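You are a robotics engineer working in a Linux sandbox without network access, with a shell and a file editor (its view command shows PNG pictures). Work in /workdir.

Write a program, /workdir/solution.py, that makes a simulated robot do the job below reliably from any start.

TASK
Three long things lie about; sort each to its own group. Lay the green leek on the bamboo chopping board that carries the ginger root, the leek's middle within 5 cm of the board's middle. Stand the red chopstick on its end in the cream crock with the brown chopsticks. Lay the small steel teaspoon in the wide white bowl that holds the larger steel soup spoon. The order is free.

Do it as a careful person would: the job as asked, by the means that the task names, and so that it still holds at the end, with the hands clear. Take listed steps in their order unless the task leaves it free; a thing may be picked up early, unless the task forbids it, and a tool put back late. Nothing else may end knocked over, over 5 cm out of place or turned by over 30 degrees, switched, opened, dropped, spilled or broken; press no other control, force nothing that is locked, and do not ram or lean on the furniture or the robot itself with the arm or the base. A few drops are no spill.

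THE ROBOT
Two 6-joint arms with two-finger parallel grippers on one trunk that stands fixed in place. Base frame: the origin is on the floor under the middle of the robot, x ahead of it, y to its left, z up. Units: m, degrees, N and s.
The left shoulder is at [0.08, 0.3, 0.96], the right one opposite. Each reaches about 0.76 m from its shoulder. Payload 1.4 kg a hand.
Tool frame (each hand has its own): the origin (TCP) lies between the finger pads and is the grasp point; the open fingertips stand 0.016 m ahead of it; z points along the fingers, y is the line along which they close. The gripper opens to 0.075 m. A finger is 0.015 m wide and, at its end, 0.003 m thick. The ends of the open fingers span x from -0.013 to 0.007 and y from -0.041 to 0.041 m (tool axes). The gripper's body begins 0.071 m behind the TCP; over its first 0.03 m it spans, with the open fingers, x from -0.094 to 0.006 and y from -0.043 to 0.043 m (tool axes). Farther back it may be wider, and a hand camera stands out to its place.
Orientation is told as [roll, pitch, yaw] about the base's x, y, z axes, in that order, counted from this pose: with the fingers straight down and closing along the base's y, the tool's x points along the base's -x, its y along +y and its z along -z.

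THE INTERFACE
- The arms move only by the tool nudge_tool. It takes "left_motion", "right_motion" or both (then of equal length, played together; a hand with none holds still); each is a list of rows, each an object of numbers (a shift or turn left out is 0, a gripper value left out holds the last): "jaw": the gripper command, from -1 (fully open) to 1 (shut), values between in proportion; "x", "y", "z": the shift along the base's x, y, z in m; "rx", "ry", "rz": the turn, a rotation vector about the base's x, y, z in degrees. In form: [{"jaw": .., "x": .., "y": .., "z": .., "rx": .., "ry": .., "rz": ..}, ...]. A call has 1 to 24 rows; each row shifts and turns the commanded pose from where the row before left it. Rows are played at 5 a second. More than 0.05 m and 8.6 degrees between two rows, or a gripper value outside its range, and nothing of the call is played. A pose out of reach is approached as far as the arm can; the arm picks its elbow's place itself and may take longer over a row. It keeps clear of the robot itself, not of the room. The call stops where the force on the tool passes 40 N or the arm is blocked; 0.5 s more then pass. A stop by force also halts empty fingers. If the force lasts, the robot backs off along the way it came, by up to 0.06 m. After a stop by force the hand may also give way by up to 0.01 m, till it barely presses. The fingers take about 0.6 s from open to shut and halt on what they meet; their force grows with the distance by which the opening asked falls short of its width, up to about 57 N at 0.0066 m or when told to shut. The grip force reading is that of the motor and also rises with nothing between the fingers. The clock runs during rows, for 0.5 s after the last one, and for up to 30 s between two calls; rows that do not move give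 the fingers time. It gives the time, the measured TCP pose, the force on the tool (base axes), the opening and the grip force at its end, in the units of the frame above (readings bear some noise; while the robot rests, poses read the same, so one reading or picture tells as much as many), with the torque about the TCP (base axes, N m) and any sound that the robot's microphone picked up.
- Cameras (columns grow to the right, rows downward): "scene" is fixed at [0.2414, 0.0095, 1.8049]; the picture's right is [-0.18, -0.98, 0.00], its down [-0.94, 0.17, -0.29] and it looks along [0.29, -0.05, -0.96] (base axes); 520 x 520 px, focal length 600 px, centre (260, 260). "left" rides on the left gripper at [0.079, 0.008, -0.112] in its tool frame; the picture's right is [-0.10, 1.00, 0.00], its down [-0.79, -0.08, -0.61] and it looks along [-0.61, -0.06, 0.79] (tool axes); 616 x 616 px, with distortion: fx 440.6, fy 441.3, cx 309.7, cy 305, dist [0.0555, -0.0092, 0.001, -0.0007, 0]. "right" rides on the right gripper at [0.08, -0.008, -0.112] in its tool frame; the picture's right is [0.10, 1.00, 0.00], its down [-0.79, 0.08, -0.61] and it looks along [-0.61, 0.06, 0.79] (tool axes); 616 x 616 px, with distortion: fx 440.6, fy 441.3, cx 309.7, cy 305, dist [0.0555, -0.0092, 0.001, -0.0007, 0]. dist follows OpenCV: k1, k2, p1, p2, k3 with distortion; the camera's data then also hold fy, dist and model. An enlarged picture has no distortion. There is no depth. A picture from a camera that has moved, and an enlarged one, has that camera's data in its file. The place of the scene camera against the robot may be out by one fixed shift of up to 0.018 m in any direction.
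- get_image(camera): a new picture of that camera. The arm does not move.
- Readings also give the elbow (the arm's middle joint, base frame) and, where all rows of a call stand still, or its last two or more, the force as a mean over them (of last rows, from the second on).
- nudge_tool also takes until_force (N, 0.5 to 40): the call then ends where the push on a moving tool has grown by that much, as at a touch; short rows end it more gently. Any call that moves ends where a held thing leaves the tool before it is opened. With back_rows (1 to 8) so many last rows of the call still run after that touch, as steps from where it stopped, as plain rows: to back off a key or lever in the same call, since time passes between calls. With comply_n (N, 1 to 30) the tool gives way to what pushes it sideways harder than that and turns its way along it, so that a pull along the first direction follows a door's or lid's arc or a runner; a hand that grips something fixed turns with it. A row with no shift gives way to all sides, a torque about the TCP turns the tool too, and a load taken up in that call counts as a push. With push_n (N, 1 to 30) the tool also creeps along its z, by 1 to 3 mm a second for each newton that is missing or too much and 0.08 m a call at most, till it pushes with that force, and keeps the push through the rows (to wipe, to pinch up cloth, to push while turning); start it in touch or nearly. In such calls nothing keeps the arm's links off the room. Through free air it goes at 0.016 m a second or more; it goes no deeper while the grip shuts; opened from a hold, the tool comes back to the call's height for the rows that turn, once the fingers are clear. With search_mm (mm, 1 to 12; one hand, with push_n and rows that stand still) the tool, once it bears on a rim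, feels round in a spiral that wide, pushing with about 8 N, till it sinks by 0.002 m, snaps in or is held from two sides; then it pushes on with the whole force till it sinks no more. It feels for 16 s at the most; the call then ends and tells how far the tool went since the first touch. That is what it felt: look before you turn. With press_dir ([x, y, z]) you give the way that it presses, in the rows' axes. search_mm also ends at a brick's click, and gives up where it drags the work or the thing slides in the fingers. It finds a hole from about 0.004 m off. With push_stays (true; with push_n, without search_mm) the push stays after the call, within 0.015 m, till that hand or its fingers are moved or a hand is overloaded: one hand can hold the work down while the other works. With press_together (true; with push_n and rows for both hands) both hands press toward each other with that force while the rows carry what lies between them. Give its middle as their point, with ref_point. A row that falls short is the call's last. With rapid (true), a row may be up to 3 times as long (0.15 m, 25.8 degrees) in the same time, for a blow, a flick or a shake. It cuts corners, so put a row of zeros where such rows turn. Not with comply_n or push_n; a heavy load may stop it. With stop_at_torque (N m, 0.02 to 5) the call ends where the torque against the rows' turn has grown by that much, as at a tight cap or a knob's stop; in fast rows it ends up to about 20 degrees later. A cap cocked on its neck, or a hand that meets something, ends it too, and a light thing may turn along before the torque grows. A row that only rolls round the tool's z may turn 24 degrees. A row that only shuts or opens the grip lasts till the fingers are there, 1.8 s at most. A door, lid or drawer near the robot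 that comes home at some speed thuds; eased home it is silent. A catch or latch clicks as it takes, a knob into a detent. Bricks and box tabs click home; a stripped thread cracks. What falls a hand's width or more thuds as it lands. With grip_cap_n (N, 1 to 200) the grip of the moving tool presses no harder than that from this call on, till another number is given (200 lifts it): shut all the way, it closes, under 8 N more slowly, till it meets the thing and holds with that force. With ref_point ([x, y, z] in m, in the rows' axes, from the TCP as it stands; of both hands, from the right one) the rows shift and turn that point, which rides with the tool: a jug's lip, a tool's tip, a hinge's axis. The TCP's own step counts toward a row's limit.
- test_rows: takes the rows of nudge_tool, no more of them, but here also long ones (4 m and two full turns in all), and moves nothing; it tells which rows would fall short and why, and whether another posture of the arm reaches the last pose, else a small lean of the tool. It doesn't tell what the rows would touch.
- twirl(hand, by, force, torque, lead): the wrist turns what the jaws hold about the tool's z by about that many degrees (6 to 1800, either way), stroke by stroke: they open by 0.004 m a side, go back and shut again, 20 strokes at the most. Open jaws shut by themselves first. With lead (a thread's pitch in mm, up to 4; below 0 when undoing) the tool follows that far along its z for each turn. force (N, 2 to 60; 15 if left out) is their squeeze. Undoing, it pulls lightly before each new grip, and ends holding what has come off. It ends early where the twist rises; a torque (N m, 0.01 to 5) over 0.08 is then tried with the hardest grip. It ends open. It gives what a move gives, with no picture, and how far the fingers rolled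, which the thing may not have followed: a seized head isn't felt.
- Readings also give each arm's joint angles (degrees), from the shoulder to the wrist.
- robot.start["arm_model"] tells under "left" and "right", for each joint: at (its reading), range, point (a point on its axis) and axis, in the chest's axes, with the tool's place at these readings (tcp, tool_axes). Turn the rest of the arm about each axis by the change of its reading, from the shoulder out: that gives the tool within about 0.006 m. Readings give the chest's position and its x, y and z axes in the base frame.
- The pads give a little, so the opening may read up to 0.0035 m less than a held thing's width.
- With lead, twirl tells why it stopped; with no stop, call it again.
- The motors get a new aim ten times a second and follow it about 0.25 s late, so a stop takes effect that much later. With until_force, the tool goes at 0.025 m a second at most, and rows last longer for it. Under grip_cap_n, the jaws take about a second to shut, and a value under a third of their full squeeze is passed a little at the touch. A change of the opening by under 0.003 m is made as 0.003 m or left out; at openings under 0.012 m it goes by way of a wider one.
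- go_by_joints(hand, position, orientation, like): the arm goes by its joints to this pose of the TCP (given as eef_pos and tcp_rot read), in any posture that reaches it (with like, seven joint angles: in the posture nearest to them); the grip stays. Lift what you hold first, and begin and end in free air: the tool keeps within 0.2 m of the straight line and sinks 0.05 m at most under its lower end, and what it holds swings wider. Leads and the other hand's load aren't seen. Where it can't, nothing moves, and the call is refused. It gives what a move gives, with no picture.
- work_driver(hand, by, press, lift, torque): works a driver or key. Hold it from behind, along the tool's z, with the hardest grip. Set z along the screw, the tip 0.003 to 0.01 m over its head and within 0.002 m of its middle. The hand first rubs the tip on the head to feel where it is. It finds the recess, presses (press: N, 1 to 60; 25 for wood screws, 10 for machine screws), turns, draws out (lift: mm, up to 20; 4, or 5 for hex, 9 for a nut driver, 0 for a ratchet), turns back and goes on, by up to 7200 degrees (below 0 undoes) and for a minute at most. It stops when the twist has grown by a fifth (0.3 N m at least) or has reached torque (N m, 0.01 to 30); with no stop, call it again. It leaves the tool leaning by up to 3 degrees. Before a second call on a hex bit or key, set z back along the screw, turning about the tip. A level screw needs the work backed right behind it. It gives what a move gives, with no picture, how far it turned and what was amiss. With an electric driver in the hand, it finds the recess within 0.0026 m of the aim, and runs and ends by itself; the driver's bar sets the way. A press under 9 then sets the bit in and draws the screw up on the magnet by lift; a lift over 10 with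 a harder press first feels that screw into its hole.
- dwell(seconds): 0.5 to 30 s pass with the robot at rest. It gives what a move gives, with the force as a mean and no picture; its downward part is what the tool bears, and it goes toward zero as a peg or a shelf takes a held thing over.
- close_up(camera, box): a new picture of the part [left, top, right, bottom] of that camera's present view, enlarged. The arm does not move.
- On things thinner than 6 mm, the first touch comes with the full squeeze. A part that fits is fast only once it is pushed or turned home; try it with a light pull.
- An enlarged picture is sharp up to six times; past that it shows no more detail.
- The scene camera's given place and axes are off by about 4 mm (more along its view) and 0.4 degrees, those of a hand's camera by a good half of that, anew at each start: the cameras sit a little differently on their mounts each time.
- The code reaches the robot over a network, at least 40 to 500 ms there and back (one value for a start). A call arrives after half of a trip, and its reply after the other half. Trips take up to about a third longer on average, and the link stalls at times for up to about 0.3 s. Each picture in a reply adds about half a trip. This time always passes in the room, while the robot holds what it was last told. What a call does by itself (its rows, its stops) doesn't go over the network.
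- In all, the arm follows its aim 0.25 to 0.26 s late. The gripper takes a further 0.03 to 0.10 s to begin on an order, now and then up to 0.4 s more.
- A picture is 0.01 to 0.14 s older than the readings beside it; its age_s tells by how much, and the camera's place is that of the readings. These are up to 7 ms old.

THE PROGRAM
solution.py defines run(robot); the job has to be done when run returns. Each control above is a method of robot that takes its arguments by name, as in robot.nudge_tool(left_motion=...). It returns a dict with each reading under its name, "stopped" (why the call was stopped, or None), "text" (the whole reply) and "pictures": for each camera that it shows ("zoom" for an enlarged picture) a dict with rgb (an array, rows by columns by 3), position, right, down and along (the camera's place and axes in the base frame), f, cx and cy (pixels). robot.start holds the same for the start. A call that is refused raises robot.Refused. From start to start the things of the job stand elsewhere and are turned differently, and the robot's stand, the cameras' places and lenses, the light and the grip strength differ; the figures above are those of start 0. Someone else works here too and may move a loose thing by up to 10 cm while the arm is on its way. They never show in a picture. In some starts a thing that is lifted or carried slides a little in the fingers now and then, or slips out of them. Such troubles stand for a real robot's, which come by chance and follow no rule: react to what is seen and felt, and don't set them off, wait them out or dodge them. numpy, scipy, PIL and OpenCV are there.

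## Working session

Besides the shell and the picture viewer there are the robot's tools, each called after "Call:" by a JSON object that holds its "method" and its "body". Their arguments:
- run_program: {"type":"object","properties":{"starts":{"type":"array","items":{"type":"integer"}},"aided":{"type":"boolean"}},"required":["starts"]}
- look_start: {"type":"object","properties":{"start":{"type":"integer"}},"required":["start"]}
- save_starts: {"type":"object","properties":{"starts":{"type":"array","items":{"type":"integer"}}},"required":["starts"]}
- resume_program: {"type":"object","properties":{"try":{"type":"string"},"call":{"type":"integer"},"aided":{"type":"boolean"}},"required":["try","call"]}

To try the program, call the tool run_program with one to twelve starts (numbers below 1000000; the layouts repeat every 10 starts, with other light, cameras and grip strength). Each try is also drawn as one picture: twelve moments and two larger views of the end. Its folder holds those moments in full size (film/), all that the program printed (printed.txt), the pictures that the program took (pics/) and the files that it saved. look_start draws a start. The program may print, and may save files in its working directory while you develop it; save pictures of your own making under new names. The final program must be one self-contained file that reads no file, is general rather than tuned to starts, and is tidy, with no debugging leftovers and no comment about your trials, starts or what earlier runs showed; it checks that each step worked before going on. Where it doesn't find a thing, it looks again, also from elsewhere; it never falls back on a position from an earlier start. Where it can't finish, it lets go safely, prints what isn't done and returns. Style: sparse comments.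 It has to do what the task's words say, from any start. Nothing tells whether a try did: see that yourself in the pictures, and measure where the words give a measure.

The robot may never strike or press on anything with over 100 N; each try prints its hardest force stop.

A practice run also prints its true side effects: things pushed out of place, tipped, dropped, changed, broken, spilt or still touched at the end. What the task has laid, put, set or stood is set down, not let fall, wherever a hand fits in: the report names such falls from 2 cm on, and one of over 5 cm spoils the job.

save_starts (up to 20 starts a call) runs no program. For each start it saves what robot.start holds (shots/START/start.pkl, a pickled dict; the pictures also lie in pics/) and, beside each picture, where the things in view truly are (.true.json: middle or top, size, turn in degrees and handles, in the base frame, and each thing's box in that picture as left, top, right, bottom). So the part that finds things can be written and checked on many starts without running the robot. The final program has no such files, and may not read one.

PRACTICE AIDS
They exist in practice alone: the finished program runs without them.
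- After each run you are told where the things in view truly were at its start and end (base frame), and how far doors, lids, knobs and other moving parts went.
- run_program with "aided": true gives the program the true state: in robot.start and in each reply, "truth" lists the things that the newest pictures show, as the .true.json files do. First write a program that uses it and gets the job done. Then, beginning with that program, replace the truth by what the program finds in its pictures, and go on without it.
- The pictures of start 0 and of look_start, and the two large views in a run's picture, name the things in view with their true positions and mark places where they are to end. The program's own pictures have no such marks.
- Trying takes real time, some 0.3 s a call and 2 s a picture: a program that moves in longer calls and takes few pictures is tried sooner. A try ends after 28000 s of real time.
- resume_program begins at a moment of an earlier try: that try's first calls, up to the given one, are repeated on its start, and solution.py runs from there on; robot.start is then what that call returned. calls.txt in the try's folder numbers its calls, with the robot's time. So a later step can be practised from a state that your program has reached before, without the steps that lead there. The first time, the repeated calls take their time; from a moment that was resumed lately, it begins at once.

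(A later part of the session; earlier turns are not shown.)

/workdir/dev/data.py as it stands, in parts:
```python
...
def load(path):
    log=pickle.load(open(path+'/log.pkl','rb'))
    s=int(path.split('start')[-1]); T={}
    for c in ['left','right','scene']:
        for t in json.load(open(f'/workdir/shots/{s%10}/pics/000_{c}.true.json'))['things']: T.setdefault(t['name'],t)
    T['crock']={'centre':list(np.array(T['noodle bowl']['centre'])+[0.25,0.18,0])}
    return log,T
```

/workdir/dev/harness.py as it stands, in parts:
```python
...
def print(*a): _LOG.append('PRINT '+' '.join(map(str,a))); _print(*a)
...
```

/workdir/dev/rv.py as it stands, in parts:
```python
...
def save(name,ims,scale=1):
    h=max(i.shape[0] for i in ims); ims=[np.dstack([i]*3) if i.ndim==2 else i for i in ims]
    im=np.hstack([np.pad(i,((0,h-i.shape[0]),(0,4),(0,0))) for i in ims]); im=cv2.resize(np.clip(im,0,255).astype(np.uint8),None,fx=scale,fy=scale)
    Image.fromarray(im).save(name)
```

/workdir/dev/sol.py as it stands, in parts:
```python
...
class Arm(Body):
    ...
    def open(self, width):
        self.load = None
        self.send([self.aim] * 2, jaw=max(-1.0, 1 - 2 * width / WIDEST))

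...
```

```bash
cd /workdir/dev && cat p2_grain.py p3_arm.py p4_room.py harness.py summ.py rv.py; cat build.sh dev.sh lg.sh
```

```text
# ---------------------------------------------------------------- a hand's true pose

def grain(view):
    """The counter's grain as a view shows it, and where it shows."""
    sheet = Sheet(view, shift(0.6, 0, COUNTER), (0.8, 1.3))
    steep = view.pose[2, 3] - COUNTER > 0.3 * norm(sheet.points - view.pose[:3, 3])
    usable = (sheet.seen & steep & ~grow(blur(sheet.hsv()[1], 2) > 0.35, 2)).astype(np.float32)

    def mean(image, sigma):
        return blur(image * usable, sigma) / (blur(usable, sigma) + 1e-3)

    detail = mean(sheet.grey(), 1) - mean(sheet.grey(), 4)
    return sheet, detail / np.sqrt(mean(detail ** 2, 8) + 0.02 ** 2) * usable, usable


def match_grain(view, ground, reach, half):
    """Points of the counter, and the pixels where the view shows them."""
    sheet, texture, usable = grain(view)
    rim = half + reach
    ii, jj = np.nonzero(cv2.blur(usable, (2 * half + 1,) * 2)[rim:-rim, rim:-rim] > 0.75)
    stride = max(7, int(math.sqrt(len(ii) / 450)))
    chosen = (ii % stride == 0) & (jj % stride == 0)
    pairs = []
    for i, j in zip(ii[chosen] + rim, jj[chosen] + rim):
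        fit = cv2.matchTemplate(ground[i - rim:i + rim + 1, j - rim:j + rim + 1],
                                texture[i - half:i + half + 1, j - half:j + half + 1], cv2.TM_CCOEFF_NORMED)
        _, top, _, (b, a) = cv2.minMaxLoc(fit)
        if top > (0.35 if reach > 10 else 0.55) and 0 < min(a, b) and max(a, b) < 2 * reach:
            before, after = fit[[a - 1, a], [b, b - 1]], fit[[a + 1, a], [b, b + 1]]
            fine = (before - after) / (2 * (before + after - 2 * top) - 1e-6)
            pairs.append([i, j, i + a - reach + fine[0], j + b - reach + fine[1]])
    if len(pairs) < 12:
        return None
    pairs = np.array(pairs)
    _, agree = cv2.findHomography(pairs[:, :2], pairs[:, 2:], cv2.RANSAC, 2.5 if reach > 10 else 0.8)
    if agree is None or agree.sum() < 12:
        return None
    pairs = pairs[agree[:, 0] > 0]
    return sheet.place(*pairs[:, 2:].T), view.pixels(sheet.place(*pairs[:, :2].T))


def locate(view, tool, ground, doubt):
    """The tool's pose that makes the view fit the grain, its covariance and the points that were matched."""
    view, mount = copy.copy(view), inverse(tool) @ view.pose
    step, hold = np.zeros(6), inverse(doubt)

    def pixels(points, at):
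        view.pose = nudged(tool, at) @ mount
        return view.pixels(points).ravel()

    for reach, half in (45, 20), (6, 14), (3, 12):
        view.pose = nudged(tool, step) @ mount
        found = match_grain(view, ground, reach, half)
        if found is None:
            continue
        points, seen = found
        trust = min(1, 25 / len(points)) / (1.5 if reach > 10 else 0.4) ** 2
        for _ in range(4):
            now = pixels(points, step)
            slope = np.stack([pixels(points, step + d) - now for d in 1e-5 * np.eye(6)], 1) / 1e-5
            firmness = trust * slope.T @ slope + hold
            step = step + np.linalg.solve(firmness, trust * slope.T @ (seen.ravel() - now) - hold @ step)
    if found is None or np.std(seen.ravel() - now) > 1 or step @ hold @ step > 12:
        return None
    return nudged(tool, step), inverse(firmness), points


# ---------------------------------------------------------------- the arms

UPPER, FORE, WRIST, STRAIGHT = 0.264, 0.252, 0.074, math.radians(13.8)
HAND = shift(0.044, 0, 0.166)
TIP = 0.016
WIDEST = 0.075
EMPTY = 0.0007
LOWEST = np.radians([-140, -88, 30, -88, -88, -118])
HIGHEST = np.radians([140, 118, 175, 88, 88, 118])


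def upright(x, y, z, heading=0.0, tilt=0.0):
    """A tool pose with the fingers down, tilted forward and turned by so many degrees."""
    return lying(x, y, z, math.radians(heading)) @ turn(1, -math.radians(tilt)) @ DOWN


class Body:
    """An arm's geometry, and what it has learned about the error of its readings."""

    def __init__(self, start, side):
        points = np.array(start["arm_model"][side]["point"]) + start["chest position"]
        self.base = np.array([*points[0, :2], points[1, 2]])
        self.fixes = []
        self.pull = None

    def frames(self, q):
        q = np.moveaxis(q, -1, 0)
        parts = (shift(*self.base) @ turn(2, q[0]), shift(0.02) @ turn(1, q[1]),
                 shift(z=UPPER) @ turn(1, q[2] - STRAIGHT), shift(z=FORE) @ turn(1, q[3] + STRAIGHT),
                 shift(z=WRIST) @ turn(0, q[4]), turn(2, q[5]), HAND)
        return list(itertools.accumulate(parts, np.matmul))

    def joints(self, read):
        x, y, z = np.moveaxis((read @ inverse(HAND))[..., :3, 3] - self.base, -1, 0)
        swing = np.arctan2(y, x)
        M = turn(2, -swing) @ read
        pitch = np.arctan2(M[..., 0, 2], M[..., 2, 2]) % (2 * math.pi)
        out, up = np.hypot(x, y) - 0.02 - WRIST * np.sin(pitch), z - WRIST * np.cos(pitch)
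        cosine = (out ** 2 + up ** 2 - UPPER ** 2 - FORE ** 2) / (2 * UPPER * FORE)
        bend = np.arccos(np.clip(cosine, -1, 1))
        shoulder = np.arctan2(out, up) - np.arctan2(FORE * np.sin(bend), UPPER + FORE * np.cos(bend))
        return np.stack([swing, shoulder, bend + STRAIGHT, pitch - shoulder - bend - STRAIGHT,
                         np.arcsin(np.clip(-M[..., 1, 2], -1, 1)), np.arctan2(M[..., 1, 0], M[..., 1, 1])], -1)

    def sources(self, q):
        """How errors of the joints, and errors that are fixed, would move the tool."""
        *links, tool = self.frames(q)
        tcp = tool[:, :3, 3]

        def turning(axis, point):
            axis = np.broadcast_to(axis, tcp.shape)
            return np.concatenate([np.cross(axis, tcp - point), axis], 1)

        def sliding(way):
            return np.concatenate([np.broadcast_to(way, tcp.shape), 0 * tcp], 1)

        joints = [turning(F[:, :3, k], F[:, :3, 3]) for F, k in zip(links, (2, 1, 1, 1, 0, 2))]
        middle = np.array([0.5, 0, COUNTER])
        fixed = [0.03 * j for j in joints] + [0.04 * j * j[:, 2:3] for j in joints[1:4]]
        fixed += [sliding(way) for way in np.diag([0.012, 0.012, 0.004])] + [sliding(0.015 * (tcp - middle))]
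        fixed += [0.007 * turning(axis, middle) for axis in np.eye(3)]
        fixed += [0.003 * sliding(tool[:, :3, k]) for k in range(3)]
        fixed += [0.005 * turning(tool[:, :3, k], tcp) for k in range(3)]
        return np.stack(joints, -1), np.stack(fixed, -1)

    def covariance(self, qa, age_a, qb, age_b):
        (ja, fa), (jb, fb) = self.sources(qa), self.sources(qb)
        apart = norm(qa[:, None] - qb) ** 2
        like = 0.005 ** 2 * np.exp(-apart / 0.8) + 0.002 ** 2 * np.exp(-apart / 0.1 - np.abs(age_a[:, None] - age_b))
        both = (np.einsum("aip,bjp->aibj", fa, fb, optimize=True)
                + np.einsum("aip,bjp->aibj", ja, jb, optimize=True) * like[:, None, :, None])
        return both.reshape(6 * len(qa), 6 * len(qb))

    def learn(self, read, true, doubt):
        self.fixes.append((self.joints(read), step_between(read, true), doubt))
        q, errors, doubts = (np.array(v) for v in zip(*self.fixes))
        age = np.arange(len(q))[::-1]
        noise = linalg.block_diag(*(doubts + np.diag([0.0004] * 3 + [0.0005] * 3) ** 2))
        self.pull = q, age, np.linalg.solve(self.covariance(q, age, q, age) + noise, errors.ravel())

    def error(self, read):
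        if self.pull is None:
            return np.zeros(read.shape[:-2] + (6,))
        q = self.joints(read)
        flat = q.reshape(-1, 6)
        return (self.covariance(flat, np.zeros(len(flat)), *self.pull[:2]) @ self.pull[2]).reshape(q.shape)

    def true(self, read):
        return nudged(read, self.error(read))

    def reading(self, true):
        return nudged(true, -self.error(nudged(true, -self.error(true))))

    def slack(self, true):
        """How far the joints are from their limits at these poses."""
        q = self.joints(self.reading(true))
        return np.minimum(q - LOWEST, HIGHEST - q).min(-1)


def hand_outline(width):
    """The corners of the fingers and of the gripper's body, for masking them in the hand's own picture."""
    rows = ((0.018, -0.009, 0.005), (-0.024, -0.04, 0.019), (-0.06, -0.075, 0.03))
    parts = [[(x, side * (width / 2 + y), z) for z, back, thick in rows for x in (back, 0.009) for y in (-0.002, thick)]
             for side in (-1, 1)]
    return parts + [list(itertools.product((-0.1, 0.008), (-0.15, 0.15), (-0.075, -0.053)))]


# ---------------------------------------------------------------- keeping clear

def rod(a, b, step=4 * MM):
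    return np.linspace(a, b, int(norm(np.subtract(a, b)) / step) + 2)


def flat(marks, z=0.0):
    return np.stack(np.broadcast_arrays(marks[0].real, marks[0].imag, z), -1)[::2]


def lathe(*profile):
    return np.vstack([flat(ring(r), z) for a, b in zip(profile, profile[1:]) for r, z in rod(a, b)])


BOWL_WALL = ((0.004, -0.076), (0.031, -0.076), (0.049, -0.064), (0.064, -0.044), (0.0775, -0.024), (0.0935, -0.001))

# Each shape is a cloud of balls of one radius, in the thing's own frame.
SHAPES = {
    TEASPOON: (np.vstack([rod((-0.068, 0, -0.003), (0.018, 0, 0.003)), rod((0.035, 0, -0.004), (0.06, 0, -0.004)),
                          flat(mirrored(*SCOOP), 0.002) * (0.96, 0.8, 1)]), 0.003),
    SOUP_SPOON: (np.vstack([rod((-0.083, 0, -0.003), (0.04, 0, 0.005)), flat(ring(0.017, x=0.065), 0.004),
                            rod((0.05, 0, -0.003), (0.08, 0, -0.003))]), 0.007),
    CHOPSTICK: (rod((-0.117, 0, 0), (0.117, 0, 0)), 0.003),
    LEEK: (np.vstack([rod((-0.207, 0, 0), (0.15, 0, 0))] + [rod((0.15, 0, 0), (0.21, y, 0)) for y in (-0.011, 0.011)]),
           0.0115),
    BOARD: (np.vstack([flat(stripes(-0.164, 0.164, span(-0.112, 0.112, 4 * MM)), -0.003),
                       flat(frame(0.164, 0.112), -0.012)]), 0.003),
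    GINGER: (np.vstack([flat(ring(0.024)), flat(ring(0.01))]), 0.011),
    BOWL: (lathe(*BOWL_WALL), 0.002),
    CROCK: (lathe((0.047, -0.13), (0.047, -0.003)), 0.004),
    BROWN_STICKS: (lathe((0.04, 0.0), (0.068, 0.112), (0.01, 0.112)), 0.004),
}


def hand_balls(width):
    """Balls (x, y, z, radius) that cover a hand with its wrist and camera."""
    balls = []
    for depth in (0.002, 0.007, 0.013, 0.02, 0.028, 0.037, 0.046, 0.056):
        radius = 0.002 + 0.16 * depth
        back = np.interp(depth, (0, 0.025, 0.04, 0.05, 0.058), (0.007, 0.022, 0.038, 0.058, 0.098))
        for x in np.linspace(radius - back, 0.007 - radius, int((back + 0.007) / radius / 1.7) + 1):
            balls += [(x, side * (width / 2 + radius), TIP - depth, radius) for side in (-1, 1)]
    balls += [(x, y, -0.072, 0.02) for x in (-0.077, -0.055, -0.033, -0.011) for y in (-0.028, 0, 0.028)]
    balls += [(-0.044, 0, z, 0.034) for z in (-0.1, -0.135, -0.17, -0.2)] + [(-0.044, 0, -0.24, 0.045)]
    return np.array(balls + [(x, 0, -0.112, 0.016) for x in (0.01, 0.035, 0.06)] + [(0.082, 0, -0.116, 0.03)])


def thing_balls(kind, pose=np.eye(4)):
    points, radius = SHAPES[kind]
    return np.c_[apply(pose, points), np.full(len(points), radius)]


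class Room:
    FAR = 0.08

    def __init__(self, clouds):
        self.clouds = [(cKDTree(balls[:, :3]), balls[0, 3]) for balls in clouds]

    def gap(self, poses, balls, grounded=0.007):
        """The free space round the balls at each pose; those up to the radius `grounded` may meet the counter."""
        centres = apply(poses, balls[:, :3])
        gaps = np.full(centres.shape[:-1], self.FAR)
        for tree, radius in self.clouds:
            close = ((centres > tree.mins - self.FAR) & (centres < tree.maxes + self.FAR)).all(-1)
            distance = tree.query(centres[close], distance_upper_bound=self.FAR)[0] - radius
            gaps[close] = np.minimum(gaps[close], distance)
        gaps = np.minimum(gaps, np.where(balls[:, 3] > grounded, centres[..., 2] - COUNTER, self.FAR))
        return (gaps - balls[:, 3]).min(-1)


# ======== development harness
import pickle as _pk, time as _tm, traceback as _tb
_LOG=[]; _VIEWS=[]; _LAST={}
def _desc(T):
    e=Rotation.from_matrix((T@DOWN)[:3,:3]).as_euler('ZYX',degrees=True); return '(%.1f %.1f %.1f) h%.0f t%.0f l%.0f'%(*(T[:3,3]*1e3),e[0],-e[1],e[2])
def _dth(T):
    e=Rotation.from_matrix(T[:3,:3]).as_euler('ZYX',degrees=True); return '(%.1f %.1f %.1f) h%.1f p%.1f r%.0f'%(*(T[:3,3]*1e3),*e)
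class _Rob:
    def __init__(s,r): s._r=r; s.start=r.start; s.Refused=r.Refused; s.n=0
    def __getattr__(s,name):
        def f(**k):
            s.n+=1; r=getattr(s._r,name)(**k)
            if name=='nudge_tool':
                h='left' if 'left_motion' in k else 'right'; rows=k[h+'_motion']
                d=np.sum([[w.get(a,0) for a in 'xyz'] for w in rows],0)*1e3
                extra=[l for l in r['text'].split('\n') if not l.startswith(('time','left_','right_','chest')) and 'joints allow' not in l]
                _LOG.append('  #%d t%.0f %s n%d d(%.0f %.0f %.0f)%s -> (%.1f %.1f %.1f) F%s w%.1f g%.0f %s'%(s.n,r['time'],h[0],len(rows),*d,' jaw%.2f'%rows[0]['jaw'] if 'jaw' in rows[0] else '',*(np.array(r[h+'_eef_pos'])*1e3),np.round(r[h+'_wrist_force']).astype(int).tolist(),r[h+'_grip_width']*1e3,r[h+'_gripper_force'],'!! '+' | '.join(extra) if extra else ''))
            elif name=='get_image':
                tr=[]
                for t in r.get('truth',[]):
                    if t['name'] in('leek','teaspoon','bamboo chopstick','noodle bowl','soup spoon','bamboo chopping board','ginger root','crock','small rice bowl') and 'centre' in t and t.get('tilt')!=78:
                        x='%s %s y%s t%s'%(t['name'][-9:],[round(v*1e3) for v in t['centre']],t.get('yaw'),t.get('tilt'))
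                        if _LAST.get(t['name'])!=x: tr.append(x)
                        _LAST[t['name']]=x
                _LOG.append('  #%d pic %s %s'%(s.n,k['camera'],'TRUE '+'; '.join(tr) if tr else ''))
            return r
        return f
def _wrap(cls,name,after=None):
    old=getattr(cls,name)
    def new(self,*a,**k):
        if after is None: _LOG.append('%s %s'%(name,' '.join(getattr(x,'side',None) or getattr(x,'name','') for x in a if not isinstance(x,np.ndarray))))
        r=old(self,*a,**k)
        if after: after(self,r,*a,**k)
        return r
    setattr(cls,name,new)
def _fit(self,r,view,plane,size=None):
    _LOG.append('    fit %s%s %.2f%s %s'%(self.name,'' if size else ' near',r[1],'' if r[1]>self.enough else ' FAIL',_dth(r[0]) if size and self is not CHOPSTICK_END else 'd'+_dth(inverse(plane)@r[0])))
def _pack(v): return dict(rgb=np.clip(v.rgb,0,255).astype(np.uint8),pose=v.pose,K=v.K,dist=v.dist,open=v.open)
def _look(self,v,ground):
    _LOG.append('    look %s fixes%d %s%s'%(self.side,len(self.fixes),_desc(self.pose),' load '+_dth(self.pose@self.hold) if self.load else ''))
    _VIEWS.append((self.robot.n,self.side,_pack(v),self.pose,self.load and self.load.name,self.hold,self.width))
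def _glance(self,v):
    for a in self.arms:
        if a.load: _LOG.append('    load '+_dth(a.pose@a.hold))
    _VIEWS.append((self.robot.n,'glance',_pack(v),{getattr(k,'name',k):p for k,p in self.at.items()}))
def _note(self,r,v):
    if v.rgb.shape[0]>1000 and len([x for x in _VIEWS if x[1]=='scene'])<1:
        _VIEWS.append((self.robot.n,'scene',_pack(v),{getattr(k,'name',k):p for k,p in self.at.items()}))
    _LOG.append('    in_bowl %s'%self.in_bowl)
def _pick(self,r,arm,kind,grip): _LOG.append('    hold %s'%_dth(DOWN@arm.hold))
def _line(self,r,goal,*a,**k): _LOG[-1]+=' miss(%.1f %.1f %.1f)'%tuple((self.pose[:3,3]-goal[:3,3])*1e3)
def _down(self,r,arm,tool,**k): _LOG.append('    released at %s'%_dth(arm.pose@arm.hold))
_wrap(Kind,'fit',_fit); _wrap(Arm,'look',_look); _wrap(Job,'note',_note); _wrap(Job,'pick',_pick); _wrap(Job,'glance',_glance); _wrap(Arm,'line',_line); _wrap(Arm,'travel',_line); _wrap(Job,'set_down',_down)
for _n in('survey','pick','lift','set_down','lay_in_bowl','stand_in_crock','lay_on_board','sort_teaspoon','sort_chopstick','draw_chopstick','sort_leek','post_watcher'): _wrap(Job,_n)
_run=run; _print=print
def print(*a): _LOG.append('PRINT '+' '.join(map(str,a))); _print(*a)
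def run(robot):
    try: _run(_Rob(robot))
    except Exception: _LOG.append(_tb.format_exc()); _print(_tb.format_exc()[-400:])
    open('log.txt','w').write('\n'.join(_LOG)+'\n'); _pk.dump(_VIEWS,open('views.pkl','wb'))
import sys,glob,re
for d in sorted(glob.glob(f'/workdir/runs/{sys.argv[1]}_start*'),key=lambda p:int(p.split('start')[-1])):
    try: L=open(d+'/log.txt').read().split('\n')
    except FileNotFoundError: print(d,'no log'); continue
    out=[]; rel=None
    for k,l in enumerate(L):
        if l.startswith('PRINT') or '!!' in l or 'Traceback' in l or 'Error' in l: out.append('%d:%s'%(k+1,l.strip()[:230]))
        elif 'FAIL' in l and not re.search(r'fit red chopstick 0\.[0-3]',l): out.append('%d:%s'%(k+1,l.strip()[:70]))
    rel=[re.search(r'\(.* (\S+)\) h\S+ p(\S+)',l).groups() for l in L if 'released' in l]
    w=[re.search(r' w(\S+) g',l).group(1) for l in L if 'jaw1.00' in l]
    ends=[re.search(r"end (\S+) d\((\S+) (\S+) \S+ h(\S+)",l).groups() for l in L if "chopstick's end" in l and 'FAIL' not in l][:1]
    print(d.split('/')[-1],'rel',' '.join('/'.join(r) for r in rel),'w',*w,'end',*(ends[0] if ends else ''))
    for o in out: print('    ',o)
# rebuild scene views of a run from its saved pictures
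import glob,json,os,pickle
from PIL import Image
from sol import *
def pic(p):
    d=json.load(open(p[:-4]+'.json')); d['rgb']=np.array(Image.open(p).convert('RGB')); return d
def scenes(run):
    P=sorted(glob.glob(f'../runs/{run}/pics/*.png')); out=[]
    for k,p in enumerate(P):
        if p.endswith('scene.png') and all(q.endswith('zoom.png') for q in P[k+1:k+10]) and len(P[k+1:k+10])==9:
            out.append((os.path.basename(p),stitch(pic(p),[pic(q) for q in P[k+1:k+10]],3)))
    return out
def view(w):
    v=View.__new__(View); v.__dict__.update(w); v.rgb=v.rgb.astype(np.float32); return v
def save(name,ims,scale=1):
    h=max(i.shape[0] for i in ims); ims=[np.dstack([i]*3) if i.ndim==2 else i for i in ims]
    im=np.hstack([np.pad(i,((0,h-i.shape[0]),(0,4),(0,0))) for i in ims]); im=cv2.resize(np.clip(im,0,255).astype(np.uint8),None,fx=scale,fy=scale)
    Image.fromarray(im).save(name)
cd /workdir/dev; cat p[0-9]_*.py > sol.py
cd /workdir/dev; sh build.sh; cat sol.py harness.py > ../solution.py; awk 'length>120' sol.py; cd ..; python -B -c "import solution"
grep -n -v -E "fit (chopping board|white bowl|crock|leek|red chopstick|ginger root|soup spoon) (1|0\.[3-9])... \(|near .* d\(-?0.[0-4] -?0.[0-4] 0.0\)|in_bowl" /workdir/runs/$1/log.txt | awk -F: -v a=$2 -v b=$3 '$1>=a && $1<=b' | cut -d: -f2- | cut -c1-220
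```

```bash
cd /workdir/dev && python summ.py 009 | cut -c1-220 | head -120
```

```text
009_start1 rel 860.5/16.0 933.5/-82.0 829.1/-0.2 w 6.2 6.3 5.3 3.6 22.1 end 0.96 -4.0 3.0 -0.0
     53:#36 t94 r n12 d(6 -2 105) -> (378.6 -13.0 881.0) F[0, 0, 0] w0.0 g0 !! stopped in row 8 (right hand): the held thing left the tool; the commanded pose is now the measured one
     54:PRINT the teaspoon slipped out of the fingers
     232:PRINT the leek is not where it was
009_start2 rel 869.9/0.1 939.0/-81.5 830.0/-0.1 w 6.0 5.4 4.2 21.6 end 0.99 -1.0 0.0 -0.0
009_start3 rel 867.5/-0.3 933.5/-82.2 831.3/0.0 w 5.9 5.4 3.8 22.0 end 1.00 -5.0 0.9 0.1
009_start5 rel 861.0/16.0 933.5/-82.0 828.8/0.2 w 6.3 6.5 5.3 4.0 22.4 end 0.96 -0.9 -0.1 -0.7
     40:fit teaspoon near 0.19 FAIL d(-2.3 0.5 0.0) h1.5 p0.0 r0
     41:PRINT the teaspoon is not where it was
     66:fit teaspoon near 0.20 FAIL d(-1.8 0.5 0.0) h1.5 p0.0 r0
     78:#52 t115 r n12 d(6 10 108) -> (424.7 -69.9 871.7) F[0, 0, 0] w0.0 g41 !! stopped in row 7 (right hand): the held thing left the tool; the commanded pose is now the measured one
     79:PRINT the teaspoon slipped out of the fingers
     104:fit teaspoon near 0.19 FAIL d(-2.4 1.6 0.0) h2.5 p0.0 r0
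     105:PRINT the teaspoon is not where it was
     130:fit teaspoon near 0.19 FAIL d(-3.0 1.6 0.0) h2.7 p0.0 r0
009_start6 rel 859.3/16.4 931.8/-82.4 829.8/-0.7 w 6.0 5.3 3.5 22.2 end 0.97 -2.0 6.0 -1.9
009_start8 rel 865.3/-0.1 934.2/-82.1 w 5.5 5.5 3.5 22.0 end 0.98 -1.0 2.0 0.0
     212:#141 t296 l n9 d(-85 44 1) -> (462.1 240.3 871.9) F[0, -1, 0] w0.0 g23 !! stopped in row 7 (left hand): the held thing left the tool; the commanded pose is now the measured one
     213:PRINT the leek slipped out of the fingers
009_start9 rel 865.4/15.9 935.8/-81.9 829.7/-0.7 w 6.1 5.3 3.9 21.9 end 0.98 -1.9 4.3 -1.2
     196:PRINT the leek is not where it was
     223:fit leek near 0.48 FAIL d(7.9 -4.2 0.0) h1.7 p0.0 r0
009_start10 rel 868.0/16.4 934.5/-82.1 829.6/-0.0 w 5.6 5.3 4.0 21.8 21.8 end 0.98 1.0 1.0 0.0
     212:#142 t284 l n8 d(-19 9 40) -> (584.6 141.1 866.2) F[-9, 2, -2] w5.0 g0 !! stopped in row 8 (left hand): the held thing left the tool; the commanded pose is now the measured one
     213:PRINT the left arm was stopped: stopped in row 8 (left hand): the held thing left the tool; the commanded pose is now the measured one
     215:PRINT the leek slipped out of the fingers
     239:fit leek near 0.61 FAIL d(7.9 1.5 0.0) h-1.2 p0.0 r0
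     240:PRINT the leek is not where it was
     265:fit leek near 0.48 FAIL d(7.9 -1.1 0.0) h0.3 p0.0 r0
009_start11 rel 860.0/16.1 934.4/-81.8 829.0/-0.7 w 6.3 5.2 3.7 22.6 end 0.96 -4.0 9.0 0.0
     200:PRINT the leek is not where it was
009_start12 rel 866.5/-0.2 934.4/-82.2 831.8/-0.2 w 6.1 5.3 4.0 21.8 21.9 end 0.98 -2.0 1.5 -1.5
     211:#141 t282 l n6 d(3 0 10) -> (586.4 142.0 864.2) F[-12, 2, -1] w10.2 g0 !! stopped in row 6 (left hand): the held thing left the tool; the commanded pose is now the measured one
     212:PRINT the left arm was stopped: stopped in row 6 (left hand): the held thing left the tool; the commanded pose is now the measured one
     214:PRINT the leek slipped out of the fingers
009_start13 rel 868.3/-0.1 932.5/-82.3 829.0/-0.1 w 5.9 5.5 3.5 22.2 end 1.00 -2.0 1.7 -1.6
009_start14 rel 863.6/0.0 934.9/-82.1 828.8/-0.8 w 5.4 5.4 3.8 22.1 end 0.97 3.0 2.0 -1.1
     193:fit leek near 0.50 FAIL d(7.1 0.0 0.0) h1.1 p0.0 r0
     194:PRINT the leek is not where it was
     219:fit leek near 0.42 FAIL d(7.9 -4.9 0.0) h0.8 p0.0 r0
```

```bash
cd /workdir/dev && sh lg.sh 009_start5 30 82; echo; sh lg.sh 009_start10 190 275
```

```text
  #23 pic right 
    look right fixes2 (361.2 -99.9 1008.9) h15 t15 l-0
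  #24 t54 r n21 d(-141 -447 -8) -> (219.5 -535.7 995.1) F[0, 2, -2] w75.0 g0  miss(0.5 -0.6 -0.8)
sort_teaspoon 
pick right teaspoon
  #25 t57 r n3 d(0 0 0) jaw0.36 -> (219.8 -535.9 995.2) F[2, -2, 1] w23.9 g0 
  #26 t61 r n15 d(198 165 -12) -> (415.4 -370.0 985.2) F[-4, 0, -2] w23.9 g0 
  #27 t64 r n15 d(5 313 -79) -> (421.7 -58.7 908.0) F[-4, -4, -1] w23.9 g0  miss(1.1 0.7 1.4)
  #28 pic right 
    look right fixes3 (424.4 -68.2 910.0) h6 t12 l-9
    fit teaspoon near 0.19 FAIL d(-2.3 0.5 0.0) h1.5 p0.0 r0
PRINT the teaspoon is not where it was
survey 
  #29 t67 r n5 d(-6 -2 -4) -> (419.9 -59.4 906.6) F[0, 1, 1] w23.9 g0  miss(-0.7 0.0 -0.3)
  #30 t71 r n16 d(-7 -310 106) -> (410.6 -369.5 1004.8) F[5, 1, 2] w23.9 g0 
  #31 t75 r n16 d(-191 -165 -14) -> (218.8 -536.0 996.2) F[2, 0, 2] w23.9 g0  miss(0.0 -0.6 0.1)
  #32 pic scene 
    fit chopping board 0.77 (455.0 192.0 818.0) h90.0 p0.0 r0
    fit white bowl 0.87 (424.7 -226.6 885.0) h0.0 p0.0 r0
    fit crock 0.40 (675.1 -43.0 933.0) h0.0 p0.0 r0
    fit leek 0.98 (562.2 135.9 829.0) h-89.4 p0.0 r0
    fit red chopstick 0.80 (498.0 -15.2 803.0) h0.4 p0.0 r0
    fit ginger root 0.56 (374.0 309.8 829.0) h90.0 p0.0 r0
    fit soup spoon 0.82 (400.0 -231.2 888.0) h-89.6 p0.0 r0
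    fit teaspoon 0.76 (404.6 -86.0 807.0) h-176.0 p0.0 r0
sort_teaspoon 
pick right teaspoon
  #42 t92 r n3 d(0 0 0) jaw0.36 -> (218.7 -535.6 995.6) F[0, 0, 0] w23.9 g0 
  #43 t96 r n15 d(198 164 -8) -> (413.4 -371.0 986.0) F[-4, 0, -2] w23.9 g0 
  #44 t100 r n15 d(6 313 -78) -> (421.9 -60.1 909.1) F[-6, -4, -1] w23.9 g0  miss(1.2 -0.7 2.2)
  #45 pic right 
    look right fixes4 (424.3 -69.4 911.1) h6 t12 l-9
    fit teaspoon near 0.20 FAIL d(-1.8 0.5 0.0) h1.5 p0.0 r0
  #46 t104 r n9 d(-5 -12 -65) -> (418.5 -68.4 847.7) F[0, 0, 2] w23.9 g0  miss(-2.7 0.6 0.2)
  #47 pic right 
    look right fixes5 (420.1 -76.6 849.4) h6 t12 l-9
    fit teaspoon near 0.78 d(-1.1 0.6 0.0) h1.4 p0.0 r0
  #48 t107 r n6 d(3 -6 -22) -> (422.2 -74.2 825.9) F[-1, 0, 2] w23.9 g0  miss(-0.1 -0.2 0.5)
  #49 t109 r n7 d(-0 -1 -15) -> (422.2 -74.9 819.6) F[2, 3, 8] w23.9 g0  miss(-0.2 0.4 8.5)
  #50 t111 r n4 d(0 0 0) jaw1.00 -> (423.8 -71.4 818.2) F[1, 3, 6] w6.3 g48 
  #51 pic right TRUE teaspoon [402, -75, 807] y-175.0 t5
    look right fixes6 (425.6 -79.5 820.1) h7 t12 l-8
    hold (-23.9 0.0 -8.7) h180.0 p-12.4 r0
lift right 
  #52 t115 r n12 d(6 10 108) -> (424.7 -69.9 871.7) F[0, 0, 0] w0.0 g41 !! stopped in row 7 (right hand): the held thing left the tool; the commanded pose is now the measured one
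PRINT the teaspoon slipped out of the fingers
survey 
  #53 t117 r n6 d(-4 11 32) -> (419.3 -59.6 906.7) F[-7, -6, -1] w0.0 g42  miss(-1.6 0.1 -0.0)
  #54 t121 r n15 d(-11 -311 83) -> (411.4 -370.4 984.5) F[3, 0, 0] w0.0 g42 

sort_leek 
pick left leek
  #129 t257 l n3 d(0 0 0) jaw-0.07 -> (241.3 529.1 998.4) F[2, 3, 1] w39.9 g0 
  #130 t262 l n23 d(352 -392 -113) -> (590.3 138.7 892.2) F[-13, 4, -2] w39.9 g0  miss(0.8 1.0 3.6)
  #131 pic left 
    look left fixes8 (580.3 153.0 893.7) h91 t-0 l-15
  #132 t266 l n6 d(-0 -2 -29) -> (590.2 137.0 861.8) F[-8, 2, -1] w39.9 g0 
  #133 t267 l n5 d(9 -1 20) -> (599.5 135.3 868.9) F[4, -2, 0] w39.9 g0 
  #134 t269 l n5 d(-7 1 -5) -> (594.8 135.8 867.3) F[4, 0, -1] w39.9 g0  miss(-0.0 0.1 -0.9)
  #135 pic left 
    look left fixes9 (584.8 149.8 867.7) h90 t0 l-15
    fit leek near 0.98 d(5.9 -0.0 0.0) h1.2 p0.0 r0
  #136 t272 l n6 d(6 3 -31) -> (599.0 136.2 849.1) F[4, -1, 0] w39.9 g0 
  #137 t274 l n5 d(1 -3 -2) -> (599.6 135.0 845.4) F[4, 0, 0] w39.9 g0 
  #138 t275 l n5 d(3 1 13) -> (600.0 136.3 844.0) F[-1, 0, -2] w39.9 g0  miss(-0.8 0.8 -3.3)
  #139 t277 l n6 d(2 -1 -18) -> (604.8 134.6 840.8) F[0, 0, 0] w39.9 g0  miss(2.0 -1.0 4.7)
  #140 t280 l n4 d(0 0 0) jaw1.00 -> (604.4 134.5 837.7) F[1, 0, 0] w21.8 g14 
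  #141 pic left TRUE leek [613, 136, 829] y-90.0 t0; ing board [504, 196, 809] y-90.0 t0
    look left fixes10 (594.3 147.4 838.0) h91 t-0 l-16
    hold (2.9 0.0 -8.6) h180.0 p0.4 r0
lift left 
  #142 t284 l n8 d(-19 9 40) -> (584.6 141.1 866.2) F[-9, 2, -2] w5.0 g0 !! stopped in row 8 (left hand): the held thing left the tool; the commanded pose is now the measured one
PRINT the left arm was stopped: stopped in row 8 (left hand): the held thing left the tool; the commanded pose is now the measured one
  #143 t285 l n6 d(4 -8 18) -> (590.0 136.6 889.0) F[-7, 2, 0] w0.0 g21 
PRINT the leek slipped out of the fingers
survey 
  #144 t291 l n23 d(-349 392 116) -> (241.7 527.8 1001.0) F[0, 1, 0] w0.0 g21  miss(-1.4 0.1 2.3)
  #145 pic scene TRUE leek [599, 140, 829] y-91.0 t0
    fit chopping board 0.88 (489.5 208.4 818.0) h89.8 p0.0 r0
    fit white bowl 0.92 (457.9 -213.1 885.0) h0.0 p0.0 r0
    fit crock 0.45 (708.9 -28.7 933.0) h0.0 p0.0 r0
    fit leek 0.99 (583.0 154.0 829.0) h-90.0 p0.0 r0
    fit red chopstick 0.23 FAIL (832.7 -109.8 803.0) h152.2 p0.0 r0
    fit ginger root 0.62 (405.8 324.7 829.0) h89.8 p0.0 r0
    fit soup spoon 0.70 (434.2 -219.2 888.0) h-89.1 p0.0 r0
sort_leek 
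pick left leek
  #155 t301 l n3 d(0 0 0) jaw-0.07 -> (241.6 527.7 1001.0) F[2, 2, 1] w39.9 g0 
  #156 t306 l n22 d(345 -387 -115) -> (586.9 142.1 888.7) F[3, 0, 2] w39.9 g0  miss(3.1 0.2 -0.1)
  #157 pic left 
    look left fixes11 (576.9 156.6 888.4) h88 t-10 l-11
    fit leek near 0.94 d(7.9 0.5 0.0) h1.8 p0.0 r0
  #158 t309 l n6 d(-5 1 -29) -> (581.8 141.0 863.0) F[1, 2, 2] w39.9 g0 
  #159 t311 l n5 d(9 -0 11) -> (590.5 140.8 870.8) F[2, 0, 0] w39.9 g0  miss(3.6 0.0 1.6)
  #160 pic left 
    look left fixes12 (580.2 154.0 870.2) h90 t-10 l-11
    fit leek near 0.61 FAIL d(7.9 1.5 0.0) h-1.2 p0.0 r0
PRINT the leek is not where it was
survey 
  #161 t314 l n5 d(-5 1 32) -> (584.4 141.7 889.5) F[3, -2, -1] w39.9 g0  miss(0.8 -0.3 0.7)
  #162 t319 l n22 d(-344 387 103) -> (243.4 528.9 1002.4) F[5, 4, 2] w39.9 g0  miss(1.1 1.4 3.8)
  #163 pic scene 
    fit chopping board 0.87 (489.5 208.6 818.0) h89.8 p0.0 r0
    fit white bowl 0.92 (457.9 -213.2 885.0) h0.0 p0.0 r0
    fit crock 0.46 (709.0 -28.4 933.0) h0.0 p0.0 r0
    fit leek 0.99 (583.0 154.0 829.0) h-90.0 p0.0 r0
    fit red chopstick 0.25 FAIL (832.6 -109.6 803.0) h152.3 p0.0 r0
    fit ginger root 0.62 (405.8 324.8 829.0) h89.8 p0.0 r0
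    fit soup spoon 0.69 (434.2 -219.2 888.0) h-89.2 p0.0 r0
sort_leek 
pick left leek
  #173 t329 l n3 d(0 0 0) jaw-0.07 -> (242.9 528.8 1002.2) F[2, 2, 1] w39.9 g0 
  #174 t334 l n22 d(343 -388 -117) -> (583.3 141.9 890.9) F[-8, 1, -2] w39.9 g0  miss(-0.4 -0.1 2.1)
  #175 pic left 
    look left fixes13 (572.9 156.1 890.8) h88 t-10 l-10
    fit leek near 0.97 d(7.9 -0.4 0.0) h-0.5 p0.0 r0
  #176 t337 l n6 d(-1 3 -28) -> (583.6 141.7 866.0) F[0, 0, 2] w39.9 g0 
  #177 t339 l n5 d(5 -2 7) -> (586.5 141.1 866.7) F[-7, 1, -2] w39.9 g0  miss(0.1 -0.1 -2.7)
  #178 pic left 
    look left fixes14 (575.9 153.8 866.1) h88 t-10 l-10
    fit leek near 0.48 FAIL d(7.9 -1.1 0.0) h0.3 p0.0 r0
  #179 t342 l n6 d(3 3 -22) -> (590.3 140.8 851.7) F[0, 1, 2] w39.9 g0 
  #180 t344 l n5 d(0 1 -3) -> (589.8 142.7 843.6) F[2, 0, 1] w39.9 g0 
  #181 t345 l n5 d(2 -2 8) -> (591.3 142.3 845.0) F[-1, 0, 0] w39.9 g0  miss(0.6 -0.2 -2.8)
  #182 t347 l n6 d(-2 1 -14) -> (591.7 142.3 840.5) F[-3, 0, 1] w39.9 g0  miss(-0.5 -0.2 3.0)
  #183 t350 l n4 d(0 0 0) jaw1.00 -> (591.8 142.3 840.4) F[-1, 0, 1] w21.8 g14 
  #184 pic left 
    look left fixes15 (580.9 154.0 839.5) h88 t-10 l-10
    hold (1.8 0.0 -10.1) h180.0 p10.1 r0
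lift left 
  #185 t353 l n8 d(-17 8 47) -> (571.5 152.0 865.6) F[7, -1, -2] w21.8 g14  miss(-1.2 1.1 -4.4)
```

```bash
cd /workdir/dev && cat > v1.py <<'E'
from rv import *
V=pickle.load(open('../runs/009_start5/views.pkl','rb'))
print([(v[0],v[1]) for v in V])
ims=[v[2]['rgb'] for v in V if v[1]=='right'][2:5]
save('/tmp/a.png',ims,0.8)
E
python v1.py
```

```text
[(14, 'scene'), (16, 'left'), (18, 'left'), (21, 'right'), (23, 'right'), (28, 'right'), (45, 'right'), (47, 'right'), (51, 'right'), (69, 'right'), (86, 'right'), (88, 'right'), (92, 'right'), (95, 'right'), (114, 'right'), (116, 'right'), (121, 'right'), (141, 'left'), (145, 'right'), (147, 'right'), (151, 'right'), (153, 'left'), (156, 'left'), (159, 'left'), (167, 'left'), (183, 'left'), (186, 'left'), (190, 'left'), (193, 'glance')]
```

View /tmp/a.png

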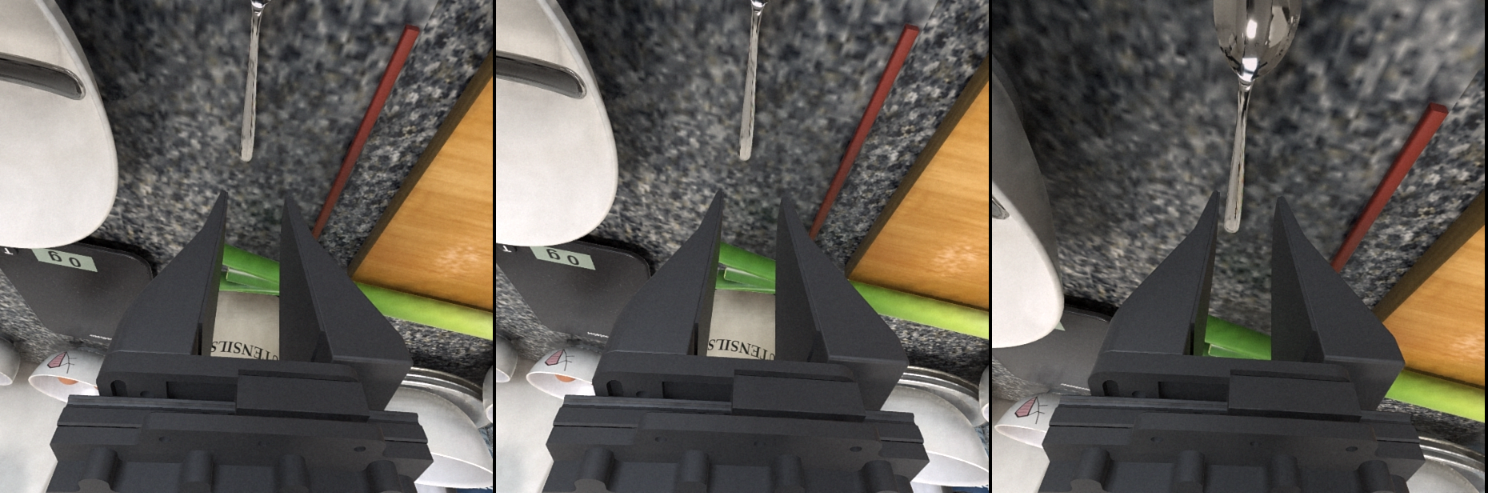

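```bash
cd /workdir/dev && cat > v1.py <<'E'
from rv import *
ims=[]
for run,ns in (('009_start10',(160,178)),('009_start14',None),):
    V=pickle.load(open(f'../runs/{run}/views.pkl','rb'))
    if ns: ims+=[v[2]['rgb'] for v in V if v[0] in ns]
    else: ims+=[v[2]['rgb'] for v in V if v[1]=='left'][-2:-1]
save('/tmp/a.png',ims,0.8)
E
python v1.py; for d in ../runs/009_start*; do echo $d $(grep -o -E "(odle bowl|crock|ing board|rice bowl) \[[^]]*\]" $d/log.txt | sort | uniq | tr '\n' ' '); done
```

```text
../runs/009_start1 ing board [454, 245, 809] odle bowl [420, -170, 842] rice bowl [627, 301, 828]
../runs/009_start10 ing board [504, 195, 809] ing board [504, 196, 809] odle bowl [470, -220, 842] rice bowl [677, 251, 828]
../runs/009_start11 ing board [454, 245, 809] odle bowl [420, -170, 842] rice bowl [627, 301, 828]
../runs/009_start12 ing board [504, 195, 809] odle bowl [470, -220, 842] rice bowl [677, 251, 828]
../runs/009_start13 ing board [504, 245, 809] ing board [504, 246, 809] odle bowl [470, -170, 842] rice bowl [677, 301, 828]
../runs/009_start14 ing board [418, 139, 809] odle bowl [420, -270, 842] rice bowl [627, 201, 828]
../runs/009_start2 ing board [504, 195, 809] odle bowl [470, -220, 842] rice bowl [677, 251, 828]
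../runs/009_start3 ing board [504, 245, 809] odle bowl [470, -170, 842] rice bowl [677, 301, 828]
../runs/009_start5 ing board [454, 195, 809] odle bowl [420, -220, 842] rice bowl [627, 251, 828]
../runs/009_start6 ing board [454, 195, 809] odle bowl [420, -220, 842] rice bowl [627, 251, 828]
../runs/009_start8 ing board [454, 245, 809] odle bowl [420, -170, 842] rice bowl [627, 301, 828]
../runs/009_start9 ing board [504, 195, 809] odle bowl [470, -220, 842] rice bowl [677, 251, 828]
```

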